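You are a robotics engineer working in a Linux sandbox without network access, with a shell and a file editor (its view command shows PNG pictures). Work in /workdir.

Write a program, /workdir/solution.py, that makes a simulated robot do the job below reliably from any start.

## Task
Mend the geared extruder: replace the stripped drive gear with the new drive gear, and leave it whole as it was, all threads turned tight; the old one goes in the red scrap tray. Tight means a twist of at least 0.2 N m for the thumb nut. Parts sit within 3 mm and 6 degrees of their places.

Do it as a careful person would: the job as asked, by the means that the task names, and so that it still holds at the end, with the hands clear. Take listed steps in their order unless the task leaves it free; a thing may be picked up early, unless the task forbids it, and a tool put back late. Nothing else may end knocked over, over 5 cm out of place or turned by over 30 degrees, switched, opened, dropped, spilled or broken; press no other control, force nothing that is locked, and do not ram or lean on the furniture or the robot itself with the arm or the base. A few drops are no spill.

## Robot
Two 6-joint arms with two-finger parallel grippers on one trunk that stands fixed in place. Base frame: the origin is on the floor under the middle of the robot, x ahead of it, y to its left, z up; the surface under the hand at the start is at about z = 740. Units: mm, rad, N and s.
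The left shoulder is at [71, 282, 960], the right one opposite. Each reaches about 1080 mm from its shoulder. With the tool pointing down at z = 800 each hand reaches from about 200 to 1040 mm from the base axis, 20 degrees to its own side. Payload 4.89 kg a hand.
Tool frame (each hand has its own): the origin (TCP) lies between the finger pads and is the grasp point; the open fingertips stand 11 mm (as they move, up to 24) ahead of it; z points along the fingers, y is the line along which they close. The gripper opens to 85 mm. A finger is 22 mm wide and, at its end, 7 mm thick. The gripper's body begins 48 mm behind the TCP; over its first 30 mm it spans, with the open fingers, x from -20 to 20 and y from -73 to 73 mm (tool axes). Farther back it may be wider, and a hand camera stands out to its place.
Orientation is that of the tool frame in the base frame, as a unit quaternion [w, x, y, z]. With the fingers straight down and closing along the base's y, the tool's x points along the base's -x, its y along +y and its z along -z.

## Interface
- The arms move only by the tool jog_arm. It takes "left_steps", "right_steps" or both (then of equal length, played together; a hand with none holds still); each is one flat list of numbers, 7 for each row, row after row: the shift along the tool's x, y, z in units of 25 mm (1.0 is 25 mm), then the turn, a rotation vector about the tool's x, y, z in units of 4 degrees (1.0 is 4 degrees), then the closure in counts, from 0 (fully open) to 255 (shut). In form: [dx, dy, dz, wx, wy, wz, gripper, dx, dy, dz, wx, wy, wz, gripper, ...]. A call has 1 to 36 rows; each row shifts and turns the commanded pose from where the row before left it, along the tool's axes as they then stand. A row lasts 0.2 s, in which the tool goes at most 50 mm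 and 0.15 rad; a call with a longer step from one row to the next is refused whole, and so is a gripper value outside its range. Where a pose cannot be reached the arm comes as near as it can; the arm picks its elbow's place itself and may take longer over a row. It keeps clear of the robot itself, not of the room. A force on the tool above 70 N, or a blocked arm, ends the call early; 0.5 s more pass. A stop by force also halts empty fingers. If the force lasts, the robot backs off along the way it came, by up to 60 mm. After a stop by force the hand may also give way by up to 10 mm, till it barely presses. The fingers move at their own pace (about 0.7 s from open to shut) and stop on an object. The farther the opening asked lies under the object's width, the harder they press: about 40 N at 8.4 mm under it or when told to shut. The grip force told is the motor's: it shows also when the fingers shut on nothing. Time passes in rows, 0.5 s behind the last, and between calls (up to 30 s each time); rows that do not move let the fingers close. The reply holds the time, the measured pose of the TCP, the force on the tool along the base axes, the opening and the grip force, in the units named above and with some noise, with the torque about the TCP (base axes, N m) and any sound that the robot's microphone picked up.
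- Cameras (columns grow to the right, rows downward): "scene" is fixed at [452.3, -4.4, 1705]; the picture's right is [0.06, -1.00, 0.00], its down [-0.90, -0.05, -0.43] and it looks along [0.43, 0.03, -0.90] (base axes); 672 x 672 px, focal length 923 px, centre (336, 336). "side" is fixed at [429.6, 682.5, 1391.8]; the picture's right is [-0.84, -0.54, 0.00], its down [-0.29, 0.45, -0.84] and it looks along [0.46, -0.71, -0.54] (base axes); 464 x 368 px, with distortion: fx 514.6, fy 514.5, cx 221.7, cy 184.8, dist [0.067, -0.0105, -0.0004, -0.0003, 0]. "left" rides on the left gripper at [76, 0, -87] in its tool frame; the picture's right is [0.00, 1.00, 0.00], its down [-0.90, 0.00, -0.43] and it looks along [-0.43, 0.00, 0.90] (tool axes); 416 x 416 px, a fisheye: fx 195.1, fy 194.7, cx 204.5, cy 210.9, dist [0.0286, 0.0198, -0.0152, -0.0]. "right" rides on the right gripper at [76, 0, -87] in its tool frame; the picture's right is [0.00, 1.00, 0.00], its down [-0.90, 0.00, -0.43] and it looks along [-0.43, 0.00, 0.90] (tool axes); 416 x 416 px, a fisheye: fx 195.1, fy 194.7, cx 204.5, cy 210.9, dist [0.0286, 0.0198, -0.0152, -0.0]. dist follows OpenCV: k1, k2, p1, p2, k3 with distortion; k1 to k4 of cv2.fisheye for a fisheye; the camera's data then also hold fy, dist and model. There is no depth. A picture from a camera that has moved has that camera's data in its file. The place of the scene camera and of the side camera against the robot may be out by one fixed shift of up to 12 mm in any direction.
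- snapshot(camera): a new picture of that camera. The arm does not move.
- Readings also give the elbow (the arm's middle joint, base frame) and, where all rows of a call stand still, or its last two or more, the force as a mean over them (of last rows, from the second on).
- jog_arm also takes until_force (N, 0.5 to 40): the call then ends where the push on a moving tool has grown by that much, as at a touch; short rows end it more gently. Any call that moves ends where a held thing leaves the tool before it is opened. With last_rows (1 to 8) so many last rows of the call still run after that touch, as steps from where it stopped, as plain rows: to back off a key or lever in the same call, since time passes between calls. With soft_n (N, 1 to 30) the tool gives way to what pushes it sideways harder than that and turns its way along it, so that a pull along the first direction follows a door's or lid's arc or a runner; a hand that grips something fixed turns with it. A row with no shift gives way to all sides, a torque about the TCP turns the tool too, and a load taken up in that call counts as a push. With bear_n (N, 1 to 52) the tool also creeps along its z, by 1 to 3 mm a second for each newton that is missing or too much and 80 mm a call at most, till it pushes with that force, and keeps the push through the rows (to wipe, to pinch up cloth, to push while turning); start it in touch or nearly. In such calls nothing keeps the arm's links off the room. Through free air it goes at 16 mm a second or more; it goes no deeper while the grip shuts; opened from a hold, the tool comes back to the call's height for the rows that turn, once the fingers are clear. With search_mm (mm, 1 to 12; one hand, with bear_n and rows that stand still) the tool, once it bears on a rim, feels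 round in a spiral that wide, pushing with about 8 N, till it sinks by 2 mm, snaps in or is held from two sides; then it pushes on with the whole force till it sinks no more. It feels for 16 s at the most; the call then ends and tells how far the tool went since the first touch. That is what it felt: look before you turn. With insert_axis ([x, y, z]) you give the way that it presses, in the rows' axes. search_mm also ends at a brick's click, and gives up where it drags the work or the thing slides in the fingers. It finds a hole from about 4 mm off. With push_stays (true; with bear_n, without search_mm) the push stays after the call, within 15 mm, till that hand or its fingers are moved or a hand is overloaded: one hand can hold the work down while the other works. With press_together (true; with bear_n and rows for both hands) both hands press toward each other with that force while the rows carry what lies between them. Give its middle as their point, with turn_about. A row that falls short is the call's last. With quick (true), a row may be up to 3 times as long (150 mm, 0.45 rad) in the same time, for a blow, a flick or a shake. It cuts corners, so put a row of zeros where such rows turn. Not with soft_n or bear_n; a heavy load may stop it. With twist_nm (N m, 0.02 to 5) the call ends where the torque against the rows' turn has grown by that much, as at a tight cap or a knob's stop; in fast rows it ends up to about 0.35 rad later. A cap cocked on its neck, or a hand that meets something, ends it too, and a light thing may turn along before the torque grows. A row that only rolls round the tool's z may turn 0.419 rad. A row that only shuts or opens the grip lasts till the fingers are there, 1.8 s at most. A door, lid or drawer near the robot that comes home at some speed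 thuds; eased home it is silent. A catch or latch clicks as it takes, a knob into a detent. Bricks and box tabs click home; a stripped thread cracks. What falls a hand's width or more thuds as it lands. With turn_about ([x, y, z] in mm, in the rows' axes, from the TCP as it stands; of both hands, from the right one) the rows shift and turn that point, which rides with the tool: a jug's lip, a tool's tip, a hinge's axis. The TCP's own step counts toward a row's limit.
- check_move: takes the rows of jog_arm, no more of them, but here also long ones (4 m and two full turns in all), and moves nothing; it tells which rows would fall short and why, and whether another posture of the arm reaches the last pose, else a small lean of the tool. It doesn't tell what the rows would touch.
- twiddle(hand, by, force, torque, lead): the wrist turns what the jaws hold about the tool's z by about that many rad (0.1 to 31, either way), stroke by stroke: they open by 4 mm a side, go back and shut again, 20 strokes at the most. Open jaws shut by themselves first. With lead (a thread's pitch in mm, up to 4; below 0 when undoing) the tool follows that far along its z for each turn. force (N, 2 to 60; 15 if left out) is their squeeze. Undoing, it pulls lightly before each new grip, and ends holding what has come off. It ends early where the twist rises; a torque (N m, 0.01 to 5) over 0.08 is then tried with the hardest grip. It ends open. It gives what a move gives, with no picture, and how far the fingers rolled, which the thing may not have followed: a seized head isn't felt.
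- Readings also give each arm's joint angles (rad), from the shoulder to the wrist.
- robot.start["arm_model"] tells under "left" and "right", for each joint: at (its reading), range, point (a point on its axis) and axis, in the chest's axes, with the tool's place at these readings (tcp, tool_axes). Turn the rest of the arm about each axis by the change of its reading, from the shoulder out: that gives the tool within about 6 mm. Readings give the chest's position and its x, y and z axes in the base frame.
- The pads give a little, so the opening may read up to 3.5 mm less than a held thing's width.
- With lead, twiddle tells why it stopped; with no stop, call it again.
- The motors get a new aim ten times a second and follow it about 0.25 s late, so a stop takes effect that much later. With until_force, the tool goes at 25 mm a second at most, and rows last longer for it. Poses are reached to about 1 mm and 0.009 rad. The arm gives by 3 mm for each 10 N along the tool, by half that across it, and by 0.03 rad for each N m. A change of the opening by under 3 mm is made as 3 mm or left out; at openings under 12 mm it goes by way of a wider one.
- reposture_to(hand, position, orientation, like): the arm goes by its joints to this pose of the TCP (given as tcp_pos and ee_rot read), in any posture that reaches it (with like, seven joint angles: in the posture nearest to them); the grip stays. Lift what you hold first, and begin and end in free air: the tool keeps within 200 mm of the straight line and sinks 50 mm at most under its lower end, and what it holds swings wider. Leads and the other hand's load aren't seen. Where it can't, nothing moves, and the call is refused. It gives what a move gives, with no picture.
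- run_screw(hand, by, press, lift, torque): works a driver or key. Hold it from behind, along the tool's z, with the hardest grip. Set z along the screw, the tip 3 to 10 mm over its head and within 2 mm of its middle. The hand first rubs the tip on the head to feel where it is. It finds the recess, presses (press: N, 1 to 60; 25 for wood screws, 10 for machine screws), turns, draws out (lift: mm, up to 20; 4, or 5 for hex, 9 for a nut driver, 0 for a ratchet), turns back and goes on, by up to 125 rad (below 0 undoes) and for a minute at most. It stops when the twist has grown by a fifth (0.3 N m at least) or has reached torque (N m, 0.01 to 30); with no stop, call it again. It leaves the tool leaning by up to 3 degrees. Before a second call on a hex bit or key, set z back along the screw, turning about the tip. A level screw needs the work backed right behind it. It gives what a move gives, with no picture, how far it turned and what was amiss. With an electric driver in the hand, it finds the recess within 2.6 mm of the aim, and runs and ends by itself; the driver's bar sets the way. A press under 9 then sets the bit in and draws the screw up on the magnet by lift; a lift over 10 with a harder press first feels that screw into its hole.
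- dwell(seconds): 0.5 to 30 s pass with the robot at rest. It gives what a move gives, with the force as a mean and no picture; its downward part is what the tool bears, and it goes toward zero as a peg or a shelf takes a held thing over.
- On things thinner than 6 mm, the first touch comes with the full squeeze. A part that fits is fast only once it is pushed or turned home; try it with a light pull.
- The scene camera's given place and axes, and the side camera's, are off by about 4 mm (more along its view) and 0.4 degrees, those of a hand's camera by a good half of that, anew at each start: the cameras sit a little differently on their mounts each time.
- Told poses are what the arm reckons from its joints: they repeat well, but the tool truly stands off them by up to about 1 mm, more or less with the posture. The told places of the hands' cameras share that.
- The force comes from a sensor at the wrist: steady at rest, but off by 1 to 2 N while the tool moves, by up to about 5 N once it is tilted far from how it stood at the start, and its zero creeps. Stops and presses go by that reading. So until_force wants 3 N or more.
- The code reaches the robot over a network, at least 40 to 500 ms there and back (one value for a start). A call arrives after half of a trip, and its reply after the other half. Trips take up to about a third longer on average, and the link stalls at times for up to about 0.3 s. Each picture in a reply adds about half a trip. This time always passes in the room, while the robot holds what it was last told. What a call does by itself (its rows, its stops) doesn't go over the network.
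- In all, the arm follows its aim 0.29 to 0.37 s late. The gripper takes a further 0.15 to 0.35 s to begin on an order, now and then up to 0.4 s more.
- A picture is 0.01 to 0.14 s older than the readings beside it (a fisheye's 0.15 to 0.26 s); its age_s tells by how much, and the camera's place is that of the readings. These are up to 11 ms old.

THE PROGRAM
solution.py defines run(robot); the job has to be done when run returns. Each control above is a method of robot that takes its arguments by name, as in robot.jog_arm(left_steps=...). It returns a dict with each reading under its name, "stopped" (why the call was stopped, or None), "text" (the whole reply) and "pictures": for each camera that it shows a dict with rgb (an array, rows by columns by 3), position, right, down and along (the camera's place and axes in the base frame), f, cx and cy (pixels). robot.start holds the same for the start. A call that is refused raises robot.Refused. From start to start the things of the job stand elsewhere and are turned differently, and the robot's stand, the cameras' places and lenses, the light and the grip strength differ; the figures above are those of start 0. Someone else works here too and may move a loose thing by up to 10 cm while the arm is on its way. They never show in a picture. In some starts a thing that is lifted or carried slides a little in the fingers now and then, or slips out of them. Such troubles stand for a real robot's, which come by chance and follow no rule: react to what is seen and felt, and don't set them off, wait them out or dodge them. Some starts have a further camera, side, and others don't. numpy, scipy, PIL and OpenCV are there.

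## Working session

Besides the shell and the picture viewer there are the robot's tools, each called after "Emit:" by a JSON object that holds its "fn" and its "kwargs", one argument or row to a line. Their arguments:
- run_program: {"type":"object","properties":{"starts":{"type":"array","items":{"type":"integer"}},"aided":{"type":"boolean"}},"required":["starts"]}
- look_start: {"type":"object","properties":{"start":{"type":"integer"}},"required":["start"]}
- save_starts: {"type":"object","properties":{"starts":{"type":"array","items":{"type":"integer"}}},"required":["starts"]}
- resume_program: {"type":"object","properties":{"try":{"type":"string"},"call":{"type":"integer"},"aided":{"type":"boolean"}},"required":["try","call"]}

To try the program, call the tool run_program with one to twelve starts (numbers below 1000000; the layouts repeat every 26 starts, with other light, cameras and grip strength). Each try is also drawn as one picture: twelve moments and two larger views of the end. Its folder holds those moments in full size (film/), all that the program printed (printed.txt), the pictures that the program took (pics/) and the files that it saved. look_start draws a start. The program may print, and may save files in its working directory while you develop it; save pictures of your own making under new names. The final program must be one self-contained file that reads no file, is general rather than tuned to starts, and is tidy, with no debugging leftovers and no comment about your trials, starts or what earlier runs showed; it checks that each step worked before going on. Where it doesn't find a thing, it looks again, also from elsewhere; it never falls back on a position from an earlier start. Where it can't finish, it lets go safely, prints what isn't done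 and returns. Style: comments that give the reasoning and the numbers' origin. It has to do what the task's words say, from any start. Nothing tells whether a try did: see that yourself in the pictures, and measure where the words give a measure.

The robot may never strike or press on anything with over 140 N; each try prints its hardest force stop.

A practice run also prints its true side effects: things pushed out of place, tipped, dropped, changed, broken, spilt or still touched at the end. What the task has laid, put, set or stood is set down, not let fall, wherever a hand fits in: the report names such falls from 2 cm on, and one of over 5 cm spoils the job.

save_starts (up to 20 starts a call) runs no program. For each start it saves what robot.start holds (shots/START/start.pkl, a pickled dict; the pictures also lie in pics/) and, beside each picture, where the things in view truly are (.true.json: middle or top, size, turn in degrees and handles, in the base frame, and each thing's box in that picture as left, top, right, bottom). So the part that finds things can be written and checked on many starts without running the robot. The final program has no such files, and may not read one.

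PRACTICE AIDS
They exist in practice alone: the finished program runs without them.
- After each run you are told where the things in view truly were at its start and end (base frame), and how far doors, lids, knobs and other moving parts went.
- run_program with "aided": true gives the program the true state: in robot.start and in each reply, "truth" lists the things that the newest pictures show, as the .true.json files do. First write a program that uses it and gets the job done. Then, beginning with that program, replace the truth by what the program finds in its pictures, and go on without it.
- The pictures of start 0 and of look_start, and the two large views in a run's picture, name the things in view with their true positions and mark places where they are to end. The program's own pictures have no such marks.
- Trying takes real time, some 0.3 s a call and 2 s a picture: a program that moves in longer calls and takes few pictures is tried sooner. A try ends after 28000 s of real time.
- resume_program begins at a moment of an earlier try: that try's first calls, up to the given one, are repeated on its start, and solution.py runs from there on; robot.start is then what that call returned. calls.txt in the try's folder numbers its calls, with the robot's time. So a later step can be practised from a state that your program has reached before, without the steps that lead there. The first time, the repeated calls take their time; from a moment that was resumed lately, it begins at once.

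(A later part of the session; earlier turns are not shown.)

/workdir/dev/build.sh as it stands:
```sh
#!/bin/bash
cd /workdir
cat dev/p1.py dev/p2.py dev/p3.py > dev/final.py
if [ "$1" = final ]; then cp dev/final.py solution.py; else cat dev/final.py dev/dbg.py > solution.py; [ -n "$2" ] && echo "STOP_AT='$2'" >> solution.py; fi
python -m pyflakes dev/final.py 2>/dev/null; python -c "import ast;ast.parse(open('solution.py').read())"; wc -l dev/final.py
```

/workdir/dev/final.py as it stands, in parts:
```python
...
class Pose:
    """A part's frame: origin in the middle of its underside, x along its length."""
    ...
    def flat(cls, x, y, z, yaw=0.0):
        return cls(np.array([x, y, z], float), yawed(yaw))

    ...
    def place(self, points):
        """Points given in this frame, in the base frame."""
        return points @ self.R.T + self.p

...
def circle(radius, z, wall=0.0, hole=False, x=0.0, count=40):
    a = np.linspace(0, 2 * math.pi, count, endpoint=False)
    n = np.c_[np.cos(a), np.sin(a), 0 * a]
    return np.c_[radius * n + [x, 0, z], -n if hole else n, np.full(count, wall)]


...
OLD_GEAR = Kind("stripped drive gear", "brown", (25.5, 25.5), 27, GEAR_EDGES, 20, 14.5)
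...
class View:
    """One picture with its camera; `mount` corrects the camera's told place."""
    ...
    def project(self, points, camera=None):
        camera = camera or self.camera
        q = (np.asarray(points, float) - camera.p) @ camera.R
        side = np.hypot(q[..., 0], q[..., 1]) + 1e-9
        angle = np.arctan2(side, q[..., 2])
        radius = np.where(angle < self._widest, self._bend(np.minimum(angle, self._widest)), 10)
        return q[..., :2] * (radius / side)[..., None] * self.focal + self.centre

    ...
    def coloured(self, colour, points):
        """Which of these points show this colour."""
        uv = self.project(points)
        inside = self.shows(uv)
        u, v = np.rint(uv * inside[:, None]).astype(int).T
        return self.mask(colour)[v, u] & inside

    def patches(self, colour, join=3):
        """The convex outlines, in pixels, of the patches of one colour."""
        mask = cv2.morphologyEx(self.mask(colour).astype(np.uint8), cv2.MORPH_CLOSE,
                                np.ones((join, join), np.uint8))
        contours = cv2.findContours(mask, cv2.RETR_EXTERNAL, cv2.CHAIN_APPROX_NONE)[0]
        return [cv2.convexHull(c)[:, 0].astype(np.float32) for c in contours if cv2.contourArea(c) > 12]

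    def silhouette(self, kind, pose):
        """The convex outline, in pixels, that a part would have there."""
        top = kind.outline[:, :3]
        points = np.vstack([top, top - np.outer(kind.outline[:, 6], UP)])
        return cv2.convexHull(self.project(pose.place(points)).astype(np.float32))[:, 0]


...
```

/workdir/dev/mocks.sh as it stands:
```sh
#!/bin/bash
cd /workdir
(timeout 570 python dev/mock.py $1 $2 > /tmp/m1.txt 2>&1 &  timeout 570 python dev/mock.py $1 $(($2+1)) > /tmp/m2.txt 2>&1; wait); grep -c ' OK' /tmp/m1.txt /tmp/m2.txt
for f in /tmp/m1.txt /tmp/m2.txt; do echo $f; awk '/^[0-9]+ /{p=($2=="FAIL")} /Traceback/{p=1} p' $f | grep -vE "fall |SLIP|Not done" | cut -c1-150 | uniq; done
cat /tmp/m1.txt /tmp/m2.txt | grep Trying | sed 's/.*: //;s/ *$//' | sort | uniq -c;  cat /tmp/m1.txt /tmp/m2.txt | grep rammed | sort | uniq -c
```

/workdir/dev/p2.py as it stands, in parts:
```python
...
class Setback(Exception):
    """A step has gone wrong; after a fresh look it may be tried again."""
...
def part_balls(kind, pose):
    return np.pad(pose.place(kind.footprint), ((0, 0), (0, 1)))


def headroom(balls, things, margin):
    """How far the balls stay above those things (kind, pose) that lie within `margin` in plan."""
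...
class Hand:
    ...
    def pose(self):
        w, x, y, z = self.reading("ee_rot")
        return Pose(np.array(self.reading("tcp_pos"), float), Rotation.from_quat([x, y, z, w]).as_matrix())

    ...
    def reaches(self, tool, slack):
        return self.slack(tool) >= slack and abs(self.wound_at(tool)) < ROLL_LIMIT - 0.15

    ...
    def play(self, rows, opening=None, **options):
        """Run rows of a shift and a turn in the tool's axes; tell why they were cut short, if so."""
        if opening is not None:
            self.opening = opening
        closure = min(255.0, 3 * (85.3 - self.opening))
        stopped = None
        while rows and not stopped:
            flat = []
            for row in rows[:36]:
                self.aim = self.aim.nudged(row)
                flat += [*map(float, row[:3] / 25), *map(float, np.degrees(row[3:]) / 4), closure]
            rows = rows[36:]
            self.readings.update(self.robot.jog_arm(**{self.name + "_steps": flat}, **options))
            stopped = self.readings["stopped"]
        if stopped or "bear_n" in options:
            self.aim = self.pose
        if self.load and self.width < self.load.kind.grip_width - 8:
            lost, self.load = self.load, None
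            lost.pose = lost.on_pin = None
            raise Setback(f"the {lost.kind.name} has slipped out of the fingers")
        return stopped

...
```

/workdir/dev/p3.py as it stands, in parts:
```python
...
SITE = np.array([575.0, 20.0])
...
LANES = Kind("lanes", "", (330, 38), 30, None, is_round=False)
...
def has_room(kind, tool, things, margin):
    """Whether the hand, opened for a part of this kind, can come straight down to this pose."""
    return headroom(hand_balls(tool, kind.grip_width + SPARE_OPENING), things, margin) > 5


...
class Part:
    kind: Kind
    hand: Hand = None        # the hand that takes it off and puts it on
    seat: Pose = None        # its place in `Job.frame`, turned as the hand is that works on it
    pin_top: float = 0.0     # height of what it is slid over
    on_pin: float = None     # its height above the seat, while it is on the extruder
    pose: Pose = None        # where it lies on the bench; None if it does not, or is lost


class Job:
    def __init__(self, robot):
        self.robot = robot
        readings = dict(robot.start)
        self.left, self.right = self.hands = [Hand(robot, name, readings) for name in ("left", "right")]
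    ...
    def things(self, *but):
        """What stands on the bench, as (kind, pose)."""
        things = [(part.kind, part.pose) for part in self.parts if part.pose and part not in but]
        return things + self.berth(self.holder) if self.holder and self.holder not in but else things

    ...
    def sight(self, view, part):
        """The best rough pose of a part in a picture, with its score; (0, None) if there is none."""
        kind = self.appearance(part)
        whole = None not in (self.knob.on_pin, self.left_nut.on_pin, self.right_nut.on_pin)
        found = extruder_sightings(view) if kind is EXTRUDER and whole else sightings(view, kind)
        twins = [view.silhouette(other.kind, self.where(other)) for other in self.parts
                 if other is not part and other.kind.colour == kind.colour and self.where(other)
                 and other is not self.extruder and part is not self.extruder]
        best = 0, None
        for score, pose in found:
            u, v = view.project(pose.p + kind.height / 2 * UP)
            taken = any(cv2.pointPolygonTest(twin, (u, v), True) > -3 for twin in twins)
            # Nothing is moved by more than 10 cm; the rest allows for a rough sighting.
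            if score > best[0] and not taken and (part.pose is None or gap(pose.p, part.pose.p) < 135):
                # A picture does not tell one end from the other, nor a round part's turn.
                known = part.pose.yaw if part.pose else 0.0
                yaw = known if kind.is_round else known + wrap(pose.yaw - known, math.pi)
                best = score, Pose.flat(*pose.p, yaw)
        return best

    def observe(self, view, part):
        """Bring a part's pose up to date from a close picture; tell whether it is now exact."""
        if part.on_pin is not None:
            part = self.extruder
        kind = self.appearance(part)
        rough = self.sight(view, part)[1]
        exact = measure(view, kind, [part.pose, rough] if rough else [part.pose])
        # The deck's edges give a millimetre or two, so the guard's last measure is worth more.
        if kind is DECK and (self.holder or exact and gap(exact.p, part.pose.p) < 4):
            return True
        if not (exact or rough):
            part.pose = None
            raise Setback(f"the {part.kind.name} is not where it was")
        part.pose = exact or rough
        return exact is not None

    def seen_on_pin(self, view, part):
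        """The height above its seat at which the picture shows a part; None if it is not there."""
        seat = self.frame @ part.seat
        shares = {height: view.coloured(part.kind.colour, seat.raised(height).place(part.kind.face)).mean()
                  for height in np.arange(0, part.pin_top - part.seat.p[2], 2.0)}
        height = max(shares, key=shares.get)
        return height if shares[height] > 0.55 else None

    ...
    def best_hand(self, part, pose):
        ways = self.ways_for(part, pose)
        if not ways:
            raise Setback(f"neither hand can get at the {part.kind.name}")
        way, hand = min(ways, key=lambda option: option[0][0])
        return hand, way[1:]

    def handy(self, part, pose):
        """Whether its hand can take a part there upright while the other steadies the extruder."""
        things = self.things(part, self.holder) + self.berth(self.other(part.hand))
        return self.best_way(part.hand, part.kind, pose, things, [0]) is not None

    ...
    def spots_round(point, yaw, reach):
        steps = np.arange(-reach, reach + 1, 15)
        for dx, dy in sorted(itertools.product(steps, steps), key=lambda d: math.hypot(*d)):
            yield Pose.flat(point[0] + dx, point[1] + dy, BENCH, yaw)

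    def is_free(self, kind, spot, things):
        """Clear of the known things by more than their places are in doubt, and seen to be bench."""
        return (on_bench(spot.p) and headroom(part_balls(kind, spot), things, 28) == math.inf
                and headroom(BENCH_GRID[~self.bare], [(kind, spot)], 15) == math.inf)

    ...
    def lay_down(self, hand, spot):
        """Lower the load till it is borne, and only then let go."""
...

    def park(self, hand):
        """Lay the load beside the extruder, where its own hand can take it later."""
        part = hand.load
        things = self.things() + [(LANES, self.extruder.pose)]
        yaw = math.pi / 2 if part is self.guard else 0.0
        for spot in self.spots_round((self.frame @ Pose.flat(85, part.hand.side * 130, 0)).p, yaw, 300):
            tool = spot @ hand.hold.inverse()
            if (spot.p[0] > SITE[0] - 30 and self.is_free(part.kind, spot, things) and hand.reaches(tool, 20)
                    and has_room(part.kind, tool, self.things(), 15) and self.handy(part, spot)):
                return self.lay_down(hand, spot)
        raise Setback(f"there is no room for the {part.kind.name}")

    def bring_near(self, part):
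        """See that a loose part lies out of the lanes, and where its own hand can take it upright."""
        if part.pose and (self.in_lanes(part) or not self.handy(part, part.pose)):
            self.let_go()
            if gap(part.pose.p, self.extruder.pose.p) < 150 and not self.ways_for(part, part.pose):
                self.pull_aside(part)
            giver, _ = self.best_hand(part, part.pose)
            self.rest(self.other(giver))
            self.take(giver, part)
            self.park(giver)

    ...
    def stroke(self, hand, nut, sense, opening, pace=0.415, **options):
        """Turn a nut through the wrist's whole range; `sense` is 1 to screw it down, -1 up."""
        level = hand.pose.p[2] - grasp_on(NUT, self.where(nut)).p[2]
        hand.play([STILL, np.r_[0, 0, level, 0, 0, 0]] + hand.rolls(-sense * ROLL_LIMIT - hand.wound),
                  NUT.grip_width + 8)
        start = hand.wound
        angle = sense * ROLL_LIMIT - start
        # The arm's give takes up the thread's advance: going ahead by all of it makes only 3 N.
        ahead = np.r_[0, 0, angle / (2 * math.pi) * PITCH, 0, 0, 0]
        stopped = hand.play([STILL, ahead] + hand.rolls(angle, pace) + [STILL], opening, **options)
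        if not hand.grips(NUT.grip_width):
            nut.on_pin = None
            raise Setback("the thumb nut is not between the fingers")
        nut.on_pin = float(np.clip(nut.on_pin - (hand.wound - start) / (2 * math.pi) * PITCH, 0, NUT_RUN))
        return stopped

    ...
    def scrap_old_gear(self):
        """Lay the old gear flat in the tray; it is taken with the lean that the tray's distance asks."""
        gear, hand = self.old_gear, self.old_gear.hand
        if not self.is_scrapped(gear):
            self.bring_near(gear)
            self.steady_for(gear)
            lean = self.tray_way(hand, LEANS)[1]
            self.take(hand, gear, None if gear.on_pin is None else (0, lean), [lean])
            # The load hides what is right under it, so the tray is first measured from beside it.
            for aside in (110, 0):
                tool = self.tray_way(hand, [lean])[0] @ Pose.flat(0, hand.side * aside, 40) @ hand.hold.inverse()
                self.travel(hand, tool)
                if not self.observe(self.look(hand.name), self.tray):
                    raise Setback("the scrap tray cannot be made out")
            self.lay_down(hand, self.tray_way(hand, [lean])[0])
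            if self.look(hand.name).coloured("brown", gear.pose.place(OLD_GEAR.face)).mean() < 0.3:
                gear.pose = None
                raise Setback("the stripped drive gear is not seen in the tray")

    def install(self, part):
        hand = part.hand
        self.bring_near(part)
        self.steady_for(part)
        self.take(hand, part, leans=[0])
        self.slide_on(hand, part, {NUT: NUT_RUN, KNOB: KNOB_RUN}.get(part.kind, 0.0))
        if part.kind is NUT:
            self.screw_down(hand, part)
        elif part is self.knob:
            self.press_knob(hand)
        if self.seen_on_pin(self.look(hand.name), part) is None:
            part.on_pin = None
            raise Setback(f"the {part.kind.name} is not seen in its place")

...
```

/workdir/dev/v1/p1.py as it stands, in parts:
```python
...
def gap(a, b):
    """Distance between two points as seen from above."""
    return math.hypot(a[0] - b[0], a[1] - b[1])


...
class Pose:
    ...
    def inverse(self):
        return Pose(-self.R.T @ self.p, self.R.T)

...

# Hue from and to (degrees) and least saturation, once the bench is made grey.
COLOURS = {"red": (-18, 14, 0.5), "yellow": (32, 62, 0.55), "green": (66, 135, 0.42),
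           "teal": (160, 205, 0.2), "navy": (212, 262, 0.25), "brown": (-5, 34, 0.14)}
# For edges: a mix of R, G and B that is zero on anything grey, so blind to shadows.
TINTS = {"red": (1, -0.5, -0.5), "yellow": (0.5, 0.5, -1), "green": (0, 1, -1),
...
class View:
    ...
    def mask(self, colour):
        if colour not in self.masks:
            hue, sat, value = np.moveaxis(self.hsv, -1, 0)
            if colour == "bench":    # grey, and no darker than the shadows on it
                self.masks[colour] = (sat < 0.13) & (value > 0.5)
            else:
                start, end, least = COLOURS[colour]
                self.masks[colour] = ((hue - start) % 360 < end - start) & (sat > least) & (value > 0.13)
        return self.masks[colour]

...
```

```bash
cd /workdir; cat > dev/recs.py <<'EOF'
import pickle,sys,importlib.util
spec=importlib.util.spec_from_file_location('final','/workdir/dev/final.py'); F=importlib.util.module_from_spec(spec); sys.modules['final']=F; spec.loader.exec_module(F)
def load(d):
    f=open(f'/workdir/runs/{d}/rec.pkl','rb'); L=[]
    while True:
        try: L.append(pickle.load(f))
        except EOFError: return L
EOF
python - <<'EOF'
import sys; sys.path.insert(0,'dev')
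from recs import *
import numpy as np, cv2
ims=[]
for s in (0,3,11,17):
    L=load(f'011_start{s}')
    got=0
    for i,(k,a,r) in enumerate(L):
        if k!='snap': continue
        T={t['name']:t for t in r.get('truth') or []}
        g=T.get('stripped drive gear')
        if g and g['centre'][2]<760 and (got==0 or a['camera']=='scene'):
            got=1
            v=F.View(r['pictures'][a['camera']]); c=np.array(g['centre'],float)
            P=F.Pose.flat(c[0],c[1],744)
            def hs(pts):
                uv=np.rint(v.project(P.place(pts))).astype(int); return np.percentile(np.c_[(v.hsv[uv[:,1],uv[:,0],0]+180)%360-180,v.hsv[uv[:,1],uv[:,0],1:]*100],[10,50,90],axis=0).T.round().astype(int).tolist()
            print(s,i,a['camera'],'gear',hs(F.circle(17,12)[:,:3]),'tray',hs(F.circle(38,0)[:,:3]))
            u,w=v.project(c).astype(int); h=70 if a['camera']!='scene' else 70
            im=np.pad(r['pictures'][a['camera']]['rgb'],((h,h),(h,h),(0,0)))[w:w+2*h,u:u+2*h]; ims.append(cv2.resize(im,(350,350),interpolation=cv2.INTER_CUBIC))
    for i,(k,a,r) in enumerate(L):
        if k!='snap': continue
        T={t['name']:t for t in r.get('truth') or []}
        if 'gear guard' in T and T['gear guard']['centre'][2]<750:
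            v=F.View(r['pictures'][a['camera']]); c=T['stripped drive gear']['centre']; P=F.Pose.flat(c[0],c[1],790); print('   on deck',hs(F.circle(17,12)[:,:3])); break
cv2.imwrite('/tmp/m.png',np.vstack([np.hstack(ims[0::2]),np.hstack(ims[1::2])])[...,::-1])
EOF
```

```text
0 167 right gear [[15, 17, 19], [22, 23, 25], [35, 44, 49]] tray [[1, 2, 3], [50, 75, 77], [52, 59, 65]]
0 352 scene gear [[4, 14, 19], [20, 25, 50], [31, 42, 46]] tray [[1, 2, 2], [67, 69, 73], [50, 59, 66]]
   on deck [[11, 16, 21], [11, 15, 23], [34, 53, 62]]
3 169 right gear [[15, 17, 20], [21, 22, 25], [35, 43, 48]] tray [[1, 2, 2], [40, 73, 76], [49, 57, 68]]
3 350 scene gear [[8, 16, 18], [23, 24, 44], [42, 45, 46]] tray [[2, 2, 3], [72, 74, 76], [58, 66, 72]]
   on deck [[-5, 9, 19], [10, 14, 20], [32, 55, 66]]
11 168 right gear [[18, 21, 24], [23, 25, 39], [23, 39, 44]] tray [[2, 3, 8], [56, 78, 82], [33, 57, 63]]
11 365 scene gear [[2, 8, 20], [21, 63, 76], [33, 47, 61]] tray [[2, 3, 11], [27, 74, 78], [41, 58, 69]]
   on deck [[7, 13, 18], [10, 14, 21], [29, 50, 64]]
17 158 right gear [[15, 19, 20], [25, 26, 48], [24, 40, 45]] tray [[3, 3, 6], [68, 77, 82], [31, 59, 63]]
17 343 scene gear [[3, 6, 20], [22, 60, 77], [31, 47, 59]] tray [[1, 3, 5], [54, 73, 78], [50, 66, 78]]
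   on deck [[0, 14, 18], [10, 13, 21], [34, 60, 71]]
```

View /tmp/m.png

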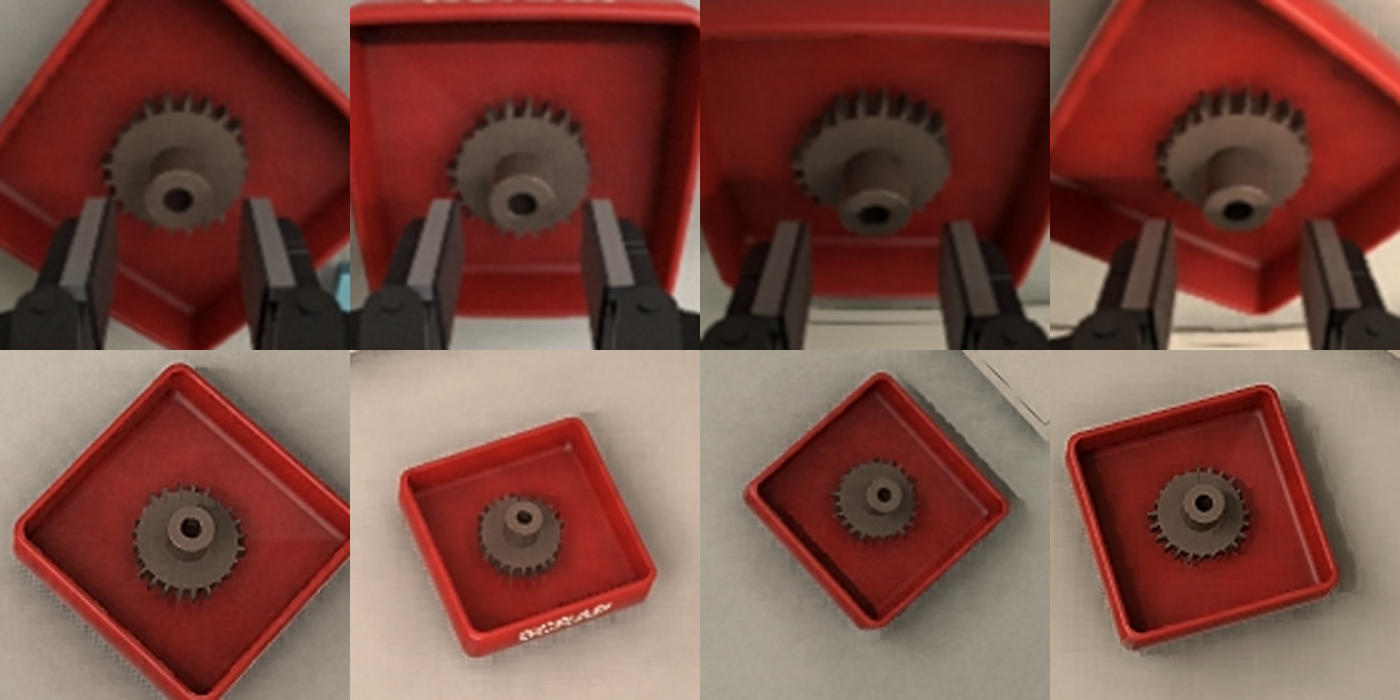

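```bash
cd /workdir; python - <<'EOF'
import sys; sys.path.insert(0,'dev')
from recs import *
import numpy as np, cv2
ims=[]
def mk(v,h0,h1,s0,s1):
    hue,sat,val=np.moveaxis(v.hsv,-1,0); return ((hue-h0)%360<h1-h0)&(sat>s0)&(sat<s1)&(val>0.13)&(val<0.8)
for s in (0,3,11,17):
    L=load(f'011_start{s}'); sel=[]
    for i,(k,a,r) in enumerate(L):
        if k!='snap': continue
        T={t['name']:t for t in r.get('truth') or []}
        g=T.get('stripped drive gear')
        if g and 'gear guard' in T and T['gear guard']['centre'][2]<750 and not sel: sel.append((i,g))
        if g and g['centre'][2]<760 and (len(sel)==1 or a['camera']=='scene'): sel.append((i,g))
    for i,g in sel:
        k,a,r=L[i]; v=F.View(r['pictures'][a['camera']]); c=g['centre']; P=F.Pose.flat(c[0],c[1],c[2]-13.5)
        out=[]
        for th in ((-5,34,.14,1),(0,40,.11,.45),(-10,40,.08,.45)):
            v.masks['brown']=mk(v,*th); out.append('%.2f/%.2f'%(v.coloured('brown',P.place(F.OLD_GEAR.face)).mean(),v.coloured('brown',P.place(F.circle(40,0)[:,:3])).mean()))
        print(s,i,out)
        m=mk(v,0,40,.11,.45); m2=mk(v,-10,40,.08,.45); im=r['pictures'][a['camera']]['rgb'].copy(); im[m2]=(0,0,255); im[m]=(255,0,255); ims.append(cv2.resize(im,(380,380),interpolation=cv2.INTER_AREA))
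cv2.imwrite('/tmp/m.png',np.vstack([np.hstack(ims[j::3]) for j in range(3)])[...,::-1])
EOF
```

```text
0 148 ['0.41/0.00', '0.61/0.05', '0.73/0.10']
0 167 ['1.00/0.95', '0.92/0.05', '0.92/0.07']
0 352 ['0.94/1.00', '0.75/0.00', '0.75/0.00']
3 150 ['0.34/0.00', '0.66/0.00', '0.70/0.10']
3 169 ['1.00/0.95', '0.89/0.07', '0.89/0.10']
3 350 ['1.00/1.00', '0.83/0.00', '0.83/0.00']
11 151 ['0.28/0.00', '0.48/0.00', '0.70/0.00']
11 168 ['0.97/1.00', '0.91/0.10', '0.91/0.10']
11 365 ['1.00/0.90', '0.66/0.10', '0.66/0.10']
17 139 ['0.34/0.00', '0.53/0.07', '0.66/0.15']
17 158 ['0.97/1.00', '0.73/0.07', '0.73/0.07']
17 343 ['1.00/0.90', '0.69/0.00', '0.69/0.00']
```

View /tmp/m.png

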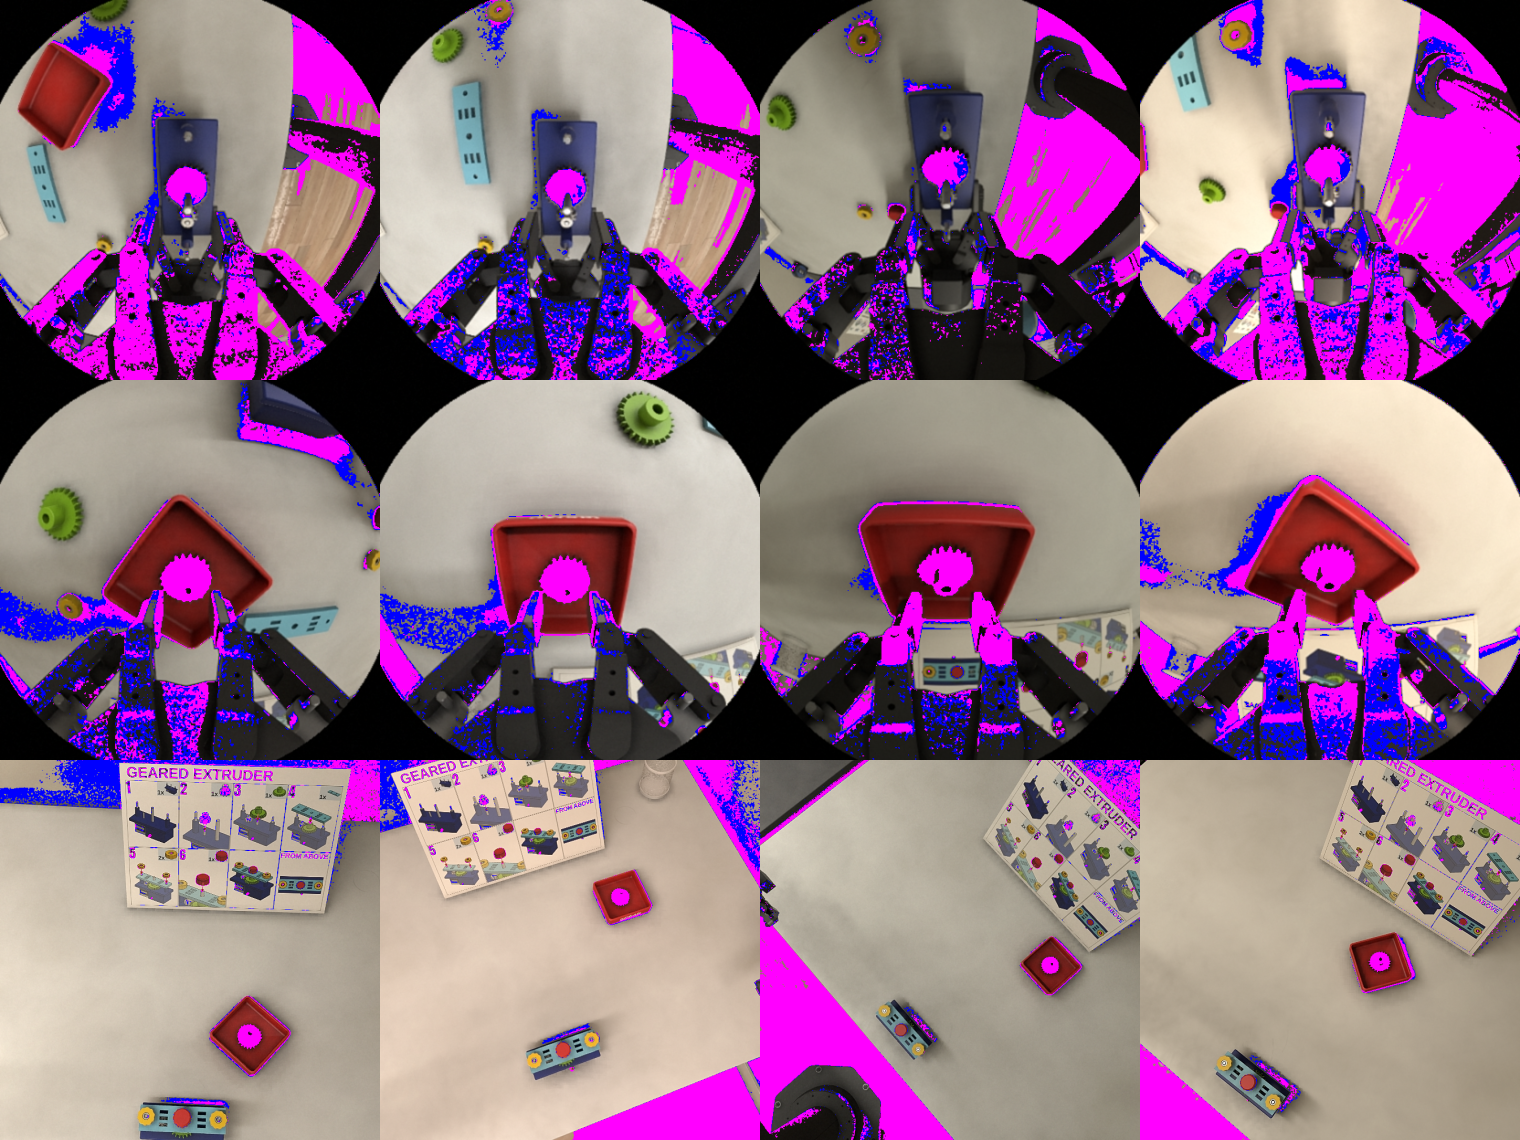

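```bash
cd /workdir; cat > dev/ed.py <<'EOF'
P1,P2,P3='/workdir/dev/p1.py','/workdir/dev/p2.py','/workdir/dev/p3.py'
def sub(path, old, new):
    s=open(path).read(); assert s.count(old)==1,(path,old,s.count(old))
    open(path,'w').write(s.replace(old,new))
def between(path, a, b, new):
    s=open(path).read(); assert s.count(a)==1,(a,s.count(a)); i=s.index(a); j=s.index(b,i)
    open(path,'w').write(s[:i]+new+s[j:])
EOF
python - <<'EOF'
import sys; sys.path.insert(0,'dev')
from ed import *
between(P1,'# Hue from and to (degrees)','# For edges:','''# The range of hue (degrees) and of saturation, once the bench is made grey.
COLOURS = {"red": (-18, 14, 0.5, 2), "yellow": (32, 62, 0.55, 2), "green": (66, 135, 0.42, 2),
           "teal": (160, 205, 0.2, 2), "navy": (212, 262, 0.25, 2), "brown": (-5, 40, 0.105, 0.45)}
''')
sub(P1,'''                start, end, least = COLOURS[colour]
                self.masks[colour] = ((hue - start) % 360 < end - start) & (sat > least) & (value > 0.13)
''','''                start, end, least, most = COLOURS[colour]
                self.masks[colour] = (((hue - start) % 360 < end - start) & (least < sat) & (sat < most)
                                      & (value > 0.13))
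''')
sub(P2,'''            lost.pose = lost.on_pin = None
''','''            lost.lose(self.pose)
''')
sub(P3,'''None if it does not, or is lost

''','''None if it does not, or is lost
    lost_at: Pose = None

    def lose(self, last):
        self.pose, self.on_pin, self.lost_at = None, None, last

''')
sub(P3,'''            # Nothing is moved by more than 10 cm; the rest allows for a rough sighting.
''','''            if part.pose is None and part.lost_at:    # far off, it may be its picture on the sheet
                score *= min(1, 1.15 - gap(pose.p, part.lost_at.p) / 800)
            # Nothing is moved by more than 10 cm; the rest allows for a rough sighting.
''')
sub(P3,'''            part.pose = None
            raise Setback(f"the {part.kind.name} is not where it was")''','''            part.lose(part.pose)
            raise Setback(f"the {part.kind.name} is not where it was")''')
sub(P3,'''            nut.on_pin = None
            raise Setback("the thumb nut is not between''','''            nut.lose(hand.pose)
            raise Setback("the thumb nut is not between''')
sub(P3,'''                gear.pose = None
                raise''','''                gear.lose(gear.pose)
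                raise''')
sub(P3,'''            part.on_pin = None
            raise Setback(f"the {part.kind.name} is not seen in its place")''','''            part.lose(hand.pose)
            raise Setback(f"the {part.kind.name} is not seen in its place")''')
sub(P3,'shares[height] > 0.55','shares[height] > 0.5')
sub(P3,'''        way, hand = min(ways, key=lambda option: option[0][0])
''','''        way, hand = min(ways, key=lambda option: option[0][0] - (option[1] is part.hand))
''')
between(P3,'    def park(self, hand):','    def bring_near','''    def park(self, hand):
        """Lay the load beside the extruder, where its own hand can take it later."""
        part, standing = hand.load, self.things()
        first_choice = (self.frame @ Pose.flat(85, part.hand.side * 130, 0)).p
        for margin, yaw in ((28, part.seat.yaw if part is self.guard else 0), (18, 0), (18, math.pi / 2)):
            for spot in self.spots_round(first_choice, yaw, 300):
                tool = spot @ hand.hold.inverse()
                if (spot.p[0] > SITE[0] - 30 and hand.reaches(tool, 20)
                        and self.is_free(part.kind, spot, standing + [(LANES, self.extruder.pose)], margin)
                        and has_room(part.kind, tool, standing, margin / 2) and self.handy(part, spot)):
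                    return self.lay_down(hand, spot)
        raise Setback(f"there is no room for the {part.kind.name}")

''')
sub(P3,'''    def is_free(self, kind, spot, things):''','''    def is_free(self, kind, spot, things, margin=28):''')
sub(P3,'headroom(part_balls(kind, spot), things, 28)','headroom(part_balls(kind, spot), things, margin)')
EOF
dev/build.sh; dev/mocks.sh 0.004 1
```

```text
1285 dev/final.py
/tmp/m1.txt:22
/tmp/m2.txt:19
/tmp/m1.txt
10 FAIL t601/276 calls191 pics65 cpu4 slack45 
      lands knob [660. 150. 740.] 
      Trying to pull off the knob: the feed knob has slipped out of the fingers. 
      lands old [ 884. -240.  744.] 
      Trying to lay the old gear in the tray: the stripped drive gear has slipped out of the fin 
      MOVED new [ 733. -125.  740.]->[ 802. -114.  740.] 
      Trying to lay the old gear in the tray: the stripped drive gear is nowhere to be seen. 
      END tray(884,-240) new(802,-114) ex(575,20) old(884,-240) guard(705,10) nut0(660,-111) nut1(720,151) knob(660,150)
15 FAIL t642/273 calls207 pics62 cpu4 slack39 
      MOVED new [ 675. -110.  740.]->[ 638. -141.  740.] 
      lands old [ 799. -249.  740.] 
      Trying to lay the old gear in the tray: the stripped drive gear has slipped out of the fin 
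      Trying to lay the old gear in the tray: the stripped drive gear is nowhere to be seen. 
      END tray(884,-190) new(735,-215) ex(575,20) old(799,-249) guard(720,-80) nut0(660,-201) nut1(720,151) knob(660,150)
20 FAIL t429/269 calls142 pics27 cpu2 slack20 
      lands old [945.   2. 744.] 
      Trying to lay the old gear in the tray: the stripped drive gear has slipped out of the fin 
      Trying to lay the old gear in the tray: neither hand can get at the stripped drive gear. 
      END tray(945,3) new(913,-222) ex(575,20) old(945,2) guard(735,-110) nut0(660,-111) nut1(720,151) knob(660,150)
25 FAIL t584/272 calls188 pics64 cpu4 slack32 
      MOVED new [ 675. -110.  740.]->[684. -40. 740.] 
      lands old [ 884. -240.  744.] 
      Trying to lay the old gear in the tray: the stripped drive gear has slipped out of the fin 
      Trying to lay the old gear in the tray: the stripped drive gear is nowhere to be seen. 
      END tray(884,-240) new(684,-40) ex(575,20) old(884,-240) guard(750,-170) nut0(660,-201) nut1(720,150) knob(660,150)
/tmp/m2.txt
1 FAIL t571/267 calls181 pics63 cpu4 slack41 
      MOVED ex [872. 126. 740.]->[791. 151. 740.] 
      lands nut0 [720. 151. 740.] 
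      Trying to undo the left nut: the thumb nut has slipped out of the fingers. 
      lands old [ 776. -174.  744.] 
      Trying to lay the old gear in the tray: the stripped drive gear has slipped out of the fin 
      Trying to lay the old gear in the tray: the stripped drive gear is nowhere to be seen. 
      END tray(776,-173) new(817,-27) ex(575,20) old(776,-174) guard(705,10) nut0(720,151) nut1(660,-111) knob(660,150)
6 FAIL t575/271 calls182 pics64 cpu4 slack40 
      MOVED ex [884. 164. 740.]->[829. 154. 740.] 
      lands nut1 [673. 120. 740.] 
      Trying to undo the left nut: the thumb nut has slipped out of the fingers. 
      lands old [ 884. -190.  744.] 
      Trying to lay the old gear in the tray: the stripped drive gear has slipped out of the fin 
      Trying to lay the old gear in the tray: the stripped drive gear is nowhere to be seen. 
      END tray(884,-190) new(837,16) ex(575,20) old(884,-190) guard(735,-110) nut0(660,-110) nut1(673,120) knob(660,150)
7 FAIL t668/275 calls212 pics67 cpu4 slack45 
      lands knob [661. 150. 740.] 
      Trying to pull off the knob: the feed knob has slipped out of the fingers. 
      MOVED new [ 675. -110.  740.]->[ 728. -101.  740.] 
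      lands guard [ 669. -111.  740.] 
      Trying to lift off the guard: the gear guard has slipped out of the fingers. 
      lands old [ 838. -216.  740.] 
      Trying to lay the old gear in the tray: the stripped drive gear has slipped out of the fin 
      Trying to lay the old gear in the tray: the stripped drive gear is nowhere to be seen. 
      END tray(843,-132) new(728,-101) ex(575,20) old(838,-216) guard(669,-111) nut0(659,-201) nut1(720,150) knob(661,150)
9 FAIL t598/275 calls191 pics63 cpu4 slack45 
      MOVED ex [798. 157. 740.]->[776. 252. 740.] 
      lands old [ 880. -163.  744.] 
      Trying to lay the old gear in the tray: the stripped drive gear has slipped out of the fin 
      Trying to lay the old gear in the tray: the stripped drive gear is nowhere to be seen. 
      END tray(880,-163) new(676,-110) ex(575,20) old(880,-163) guard(750,-50) nut0(660,-200) nut1(720,151) knob(660,150)
10 FAIL t598/273 calls190 pics65 cpu4 slack45 
      lands nut0 [ 660. -111.  740.] 
      Trying to undo the right nut: the thumb nut has slipped out of the fingers. 
      lands old [ 884. -240.  744.] 
      Trying to lay the old gear in the tray: the stripped drive gear has slipped out of the fin 
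      Trying to lay the old gear in the tray: the stripped drive gear is nowhere to be seen. 
      MOVED new [ 733. -125.  740.]->[ 708. -165.  740.] 
      Trying to lay the old gear in the tray: the stripped drive gear is nowhere to be seen. 
      END tray(884,-240) new(708,-165) ex(575,20) old(884,-240) guard(705,10) nut0(660,-111) nut1(720,150) knob(660,150)
12 FAIL t625/271 calls198 pics66 cpu4 slack11 
      MOVED ex [877.  38. 740.]->[918.  99. 740.] 
      lands nut0 [631. -87. 740.] 
      Trying to undo the right nut: the thumb nut has slipped out of the fingers. 
      lands old [ 761. -196.  744.] 
      Trying to lay the old gear in the tray: the stripped drive gear has slipped out of the fin 
      Trying to lay the old gear in the tray: the stripped drive gear is nowhere to be seen. 
      END tray(761,-196) new(914,-202) ex(575,20) old(761,-196) guard(720,-5) nut0(660,-110) nut1(720,151) knob(660,150)
16 FAIL t562/272 calls179 pics61 cpu3 slack13 
      lands old [947. -78. 744.] 
      Trying to lay the old gear in the tray: the stripped drive gear has slipped out of the fin 
      MOVED new [787. -42. 740.]->[733.  23. 740.] 
      Trying to lay the old gear in the tray: the stripped drive gear is nowhere to be seen. 
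      END tray(947,-78) new(733,23) ex(575,20) old(947,-78) guard(735,-185) nut0(660,-111) nut1(720,151) knob(660,150)
      4 neither hand can get at the stripped drive gear.
      4 the extruder has slipped out of the fingers.
      1 the extruder is not where it was.
      9 the feed knob has slipped out of the fingers.
      6 the gear guard has slipped out of the fingers.
      6 the new drive gear has slipped out of the fingers.
     21 the stripped drive gear has slipped out of the fin
     40 the stripped drive gear is nowhere to be seen.
     16 the thumb nut has slipped out of the fingers.
```

```bash
cd /workdir; python - <<'EOF'
import sys; sys.path.insert(0,'dev')
from ed import *
between(P1,'    def patches(self','    def silhouette','''    def patches(self, colour):
        """The convex outlines, in pixels, of the patches of one colour."""
        mask = self.mask(colour).astype(np.uint8)
        for cleaning in (cv2.MORPH_CLOSE, cv2.MORPH_OPEN):    # grain, and the fringes of other colours
            mask = cv2.morphologyEx(mask, cleaning, np.ones((3, 3), np.uint8))
        contours = cv2.findContours(mask, cv2.RETR_LIST, cv2.CHAIN_APPROX_NONE)[0]
        # A hole's contour runs the other way round, which makes its area positive.
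        return [cv2.convexHull(c)[:, 0].astype(np.float32) for c in contours if cv2.contourArea(c, True) < -12]

''')
EOF
dev/build.sh; cat > dev/tstart.py <<'EOF'
import sys; sys.path.insert(0,'/workdir/dev')
from recs import *
import numpy as np, json, math, glob, os
class R: pass
for d in sorted(glob.glob('/workdir/shots/*'),key=lambda x:int(os.path.basename(x))):
    r=R(); r.start=pickle.load(open(d+'/start.pkl','rb')); j=F.Job(r); T={}
    for c in r.start['pictures']:
        for t in json.load(open(f'{d}/pics/000_{c}.true.json'))['things']: T.setdefault(t['name'],t)
    views=[F.View(p) for p in r.start['pictures'].values()]; out=[]
    for part,name in ((j.extruder,'gear guard'),(j.tray,'scrap tray'),(j.new_gear,'new drive gear')):
        s,p=max((j.sight(v,part) for v in views),key=lambda x:x[0])
        out.append('%.2f %4.0f'%(s,F.gap(p.p,T[name]['centre']) if p else -1))
    print(os.path.basename(d),out,end=' | \n'[0:3] if int(os.path.basename(d))%2==0 else '\n')
EOF
python dev/tstart.py; dev/mocks.sh 0.004 1
```

```text
1287 dev/final.py
0 ['0.97    8', '0.94   10', '0.89    8'] | 1 ['0.94   14', '0.95   11', '0.87   11']
/tmp/m1.txt:26
/tmp/m2.txt:26
/tmp/m1.txt
/tmp/m2.txt
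      5 the extruder has slipped out of the fingers.
      1 the extruder is not where it was.
      9 the feed knob has slipped out of the fingers.
      6 the gear guard has slipped out of the fingers.
      8 the new drive gear has slipped out of the fingers.
     21 the stripped drive gear has slipped out of the fin
     18 the thumb nut has slipped out of the fingers.Traceback (most recent call last):
  File "/workdir/dev/tstart.py", line 12, in <module>
    out.append('%.2f %4.0f'%(s,F.gap(p.p,T[name]['centre']) if p else -1))
                                         ~^^^^^^
KeyError: 'scrap tray'
```

```bash
cd /workdir; sed -i "s/(j.tray,'scrap tray')/(j.tray,'red scrap tray')/; s/T\[name\]\['centre'\]/T[name].get('centre',T[name].get('top'))/" dev/tstart.py; python dev/tstart.py; dev/mocks.sh 0.006 3
```

```text
0 ['0.97    8', '0.94   10', '0.89    8'] | 1 ['0.94   14', '0.95   11', '0.87   11']
2 ['0.95    5', '0.97    4', '0.86    3'] | 3 ['0.97    6', '0.95    7', '0.85    5']
4 ['0.93    8', '0.98    7', '0.92    6'] | 5 ['0.99    8', '0.96    9', '0.87    9']
6 ['0.97    8', '0.97   11', '0.90    9'] | 7 ['0.97   10', '0.97    9', '0.87   10']
8 ['0.97   14', '0.97   16', '0.88   15'] | 9 ['0.97    1', '0.94    4', '0.84    6']
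10 ['0.96   14', '0.97   13', '0.71    2'] | 11 ['0.98    3', '0.97   18', '0.86    7']
12 ['0.96    8', '0.97    6', '0.88    6'] | 13 ['0.97    5', '0.96    5', '0.86    3']
14 ['0.95    7', '0.97    4', '0.87    6'] | 15 ['0.99    5', '0.95    4', '0.87    2']
16 ['0.98    5', '0.96    7', '0.87    6'] | 17 ['0.96   14', '0.95   15', '0.89   14']
18 ['0.99   16', '0.95   17', '0.84   12'] | 19 ['0.96   11', '0.97   10', '0.87   10']
20 ['0.99    8', '0.95    9', '0.87    8'] | 21 ['0.97    2', '0.95    6', '0.90    5']
22 ['0.95    9', '0.96    9', '0.93    7'] | 23 ['0.97    6', '0.96    6', '0.92    7']
24 ['0.98    1', '0.95    2', '0.88    3'] | 25 ['0.94    5', '0.97   13', '0.86   14']
/tmp/m1.txt:24
/tmp/m2.txt:24
/tmp/m1.txt
3 FAIL t778/594 calls265 pics42 cpu3 slack30 
      MOVED ex [764. 141. 740.]->[797. 233. 740.] 
      lands old [ 882. -268.  744.] 
      Trying to lay the old gear in the tray: the stripped drive gear has slipped out of the fin 
      END tray(884,-240) ex(797,233) old(882,-268)
14 FAIL t452/314 calls153 pics27 cpu2 slack52 
      MOVED ex [818. 193. 740.]->[825. 270. 740.] 
      lands nut1 [677. 121. 740.] 
      Trying to undo the left nut: the thumb nut has slipped out of the fingers. 
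      lands guard [ 625. -143.  740.] 
      Trying to fit the guard: the gear guard has slipped out of the fingers. 
      Trying to fit the guard: neither hand can get at the gear guard. 
      END tray(725,-149) ex(575,20) old(725,-149) guard(625,-143) nut0(734,-6) nut1(677,121) knob(660,150)
/tmp/m2.txt
8 FAIL t596/284 calls192 pics66 cpu4 slack12 
      MOVED new [ 675. -110.  740.]->[ 748. -127.  740.] 
      Trying to fit the new gear: the new drive gear is not where it was. 
      Trying to fit the new gear: the new drive gear is nowhere to be seen. 
      END tray(934,-190) new(748,-127) ex(575,20) old(934,-190) guard(750,-170) nut0(660,-201) nut1(720,151) knob(660,150)
20 FAIL t448/310 calls153 pics27 cpu2 slack20 
      MOVED ex [739.  31. 740.]->[726. 117. 740.] 
      lands nut1 [667. 119. 740.] 
      Trying to undo the left nut: the thumb nut has slipped out of the fingers. 
      lands guard [715. -94. 740.] 
      Trying to fit the guard: the gear guard has slipped out of the fingers. 
      Trying to fit the guard: neither hand can get at the gear guard. 
      END tray(945,3) ex(575,20) old(945,3) guard(715,-94) nut0(660,-111) nut1(667,119) knob(660,150)
      8 neither hand can get at the gear guard.
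      8 the extruder has slipped out of the fingers.
      1 the feed knob has slid in the fingers.
     11 the feed knob has slipped out of the fingers.
     21 the gear guard has slipped out of the fingers.
     19 the new drive gear has slipped out of the fingers.
      1 the new drive gear is not where it was.
      4 the new drive gear is nowhere to be seen.
     16 the stripped drive gear has slipped out of the fin
     20 the thumb nut has slipped out of the fingers.
```

```bash
cd /workdir; dev/build.sh
```

```text
1287 dev/final.py
```

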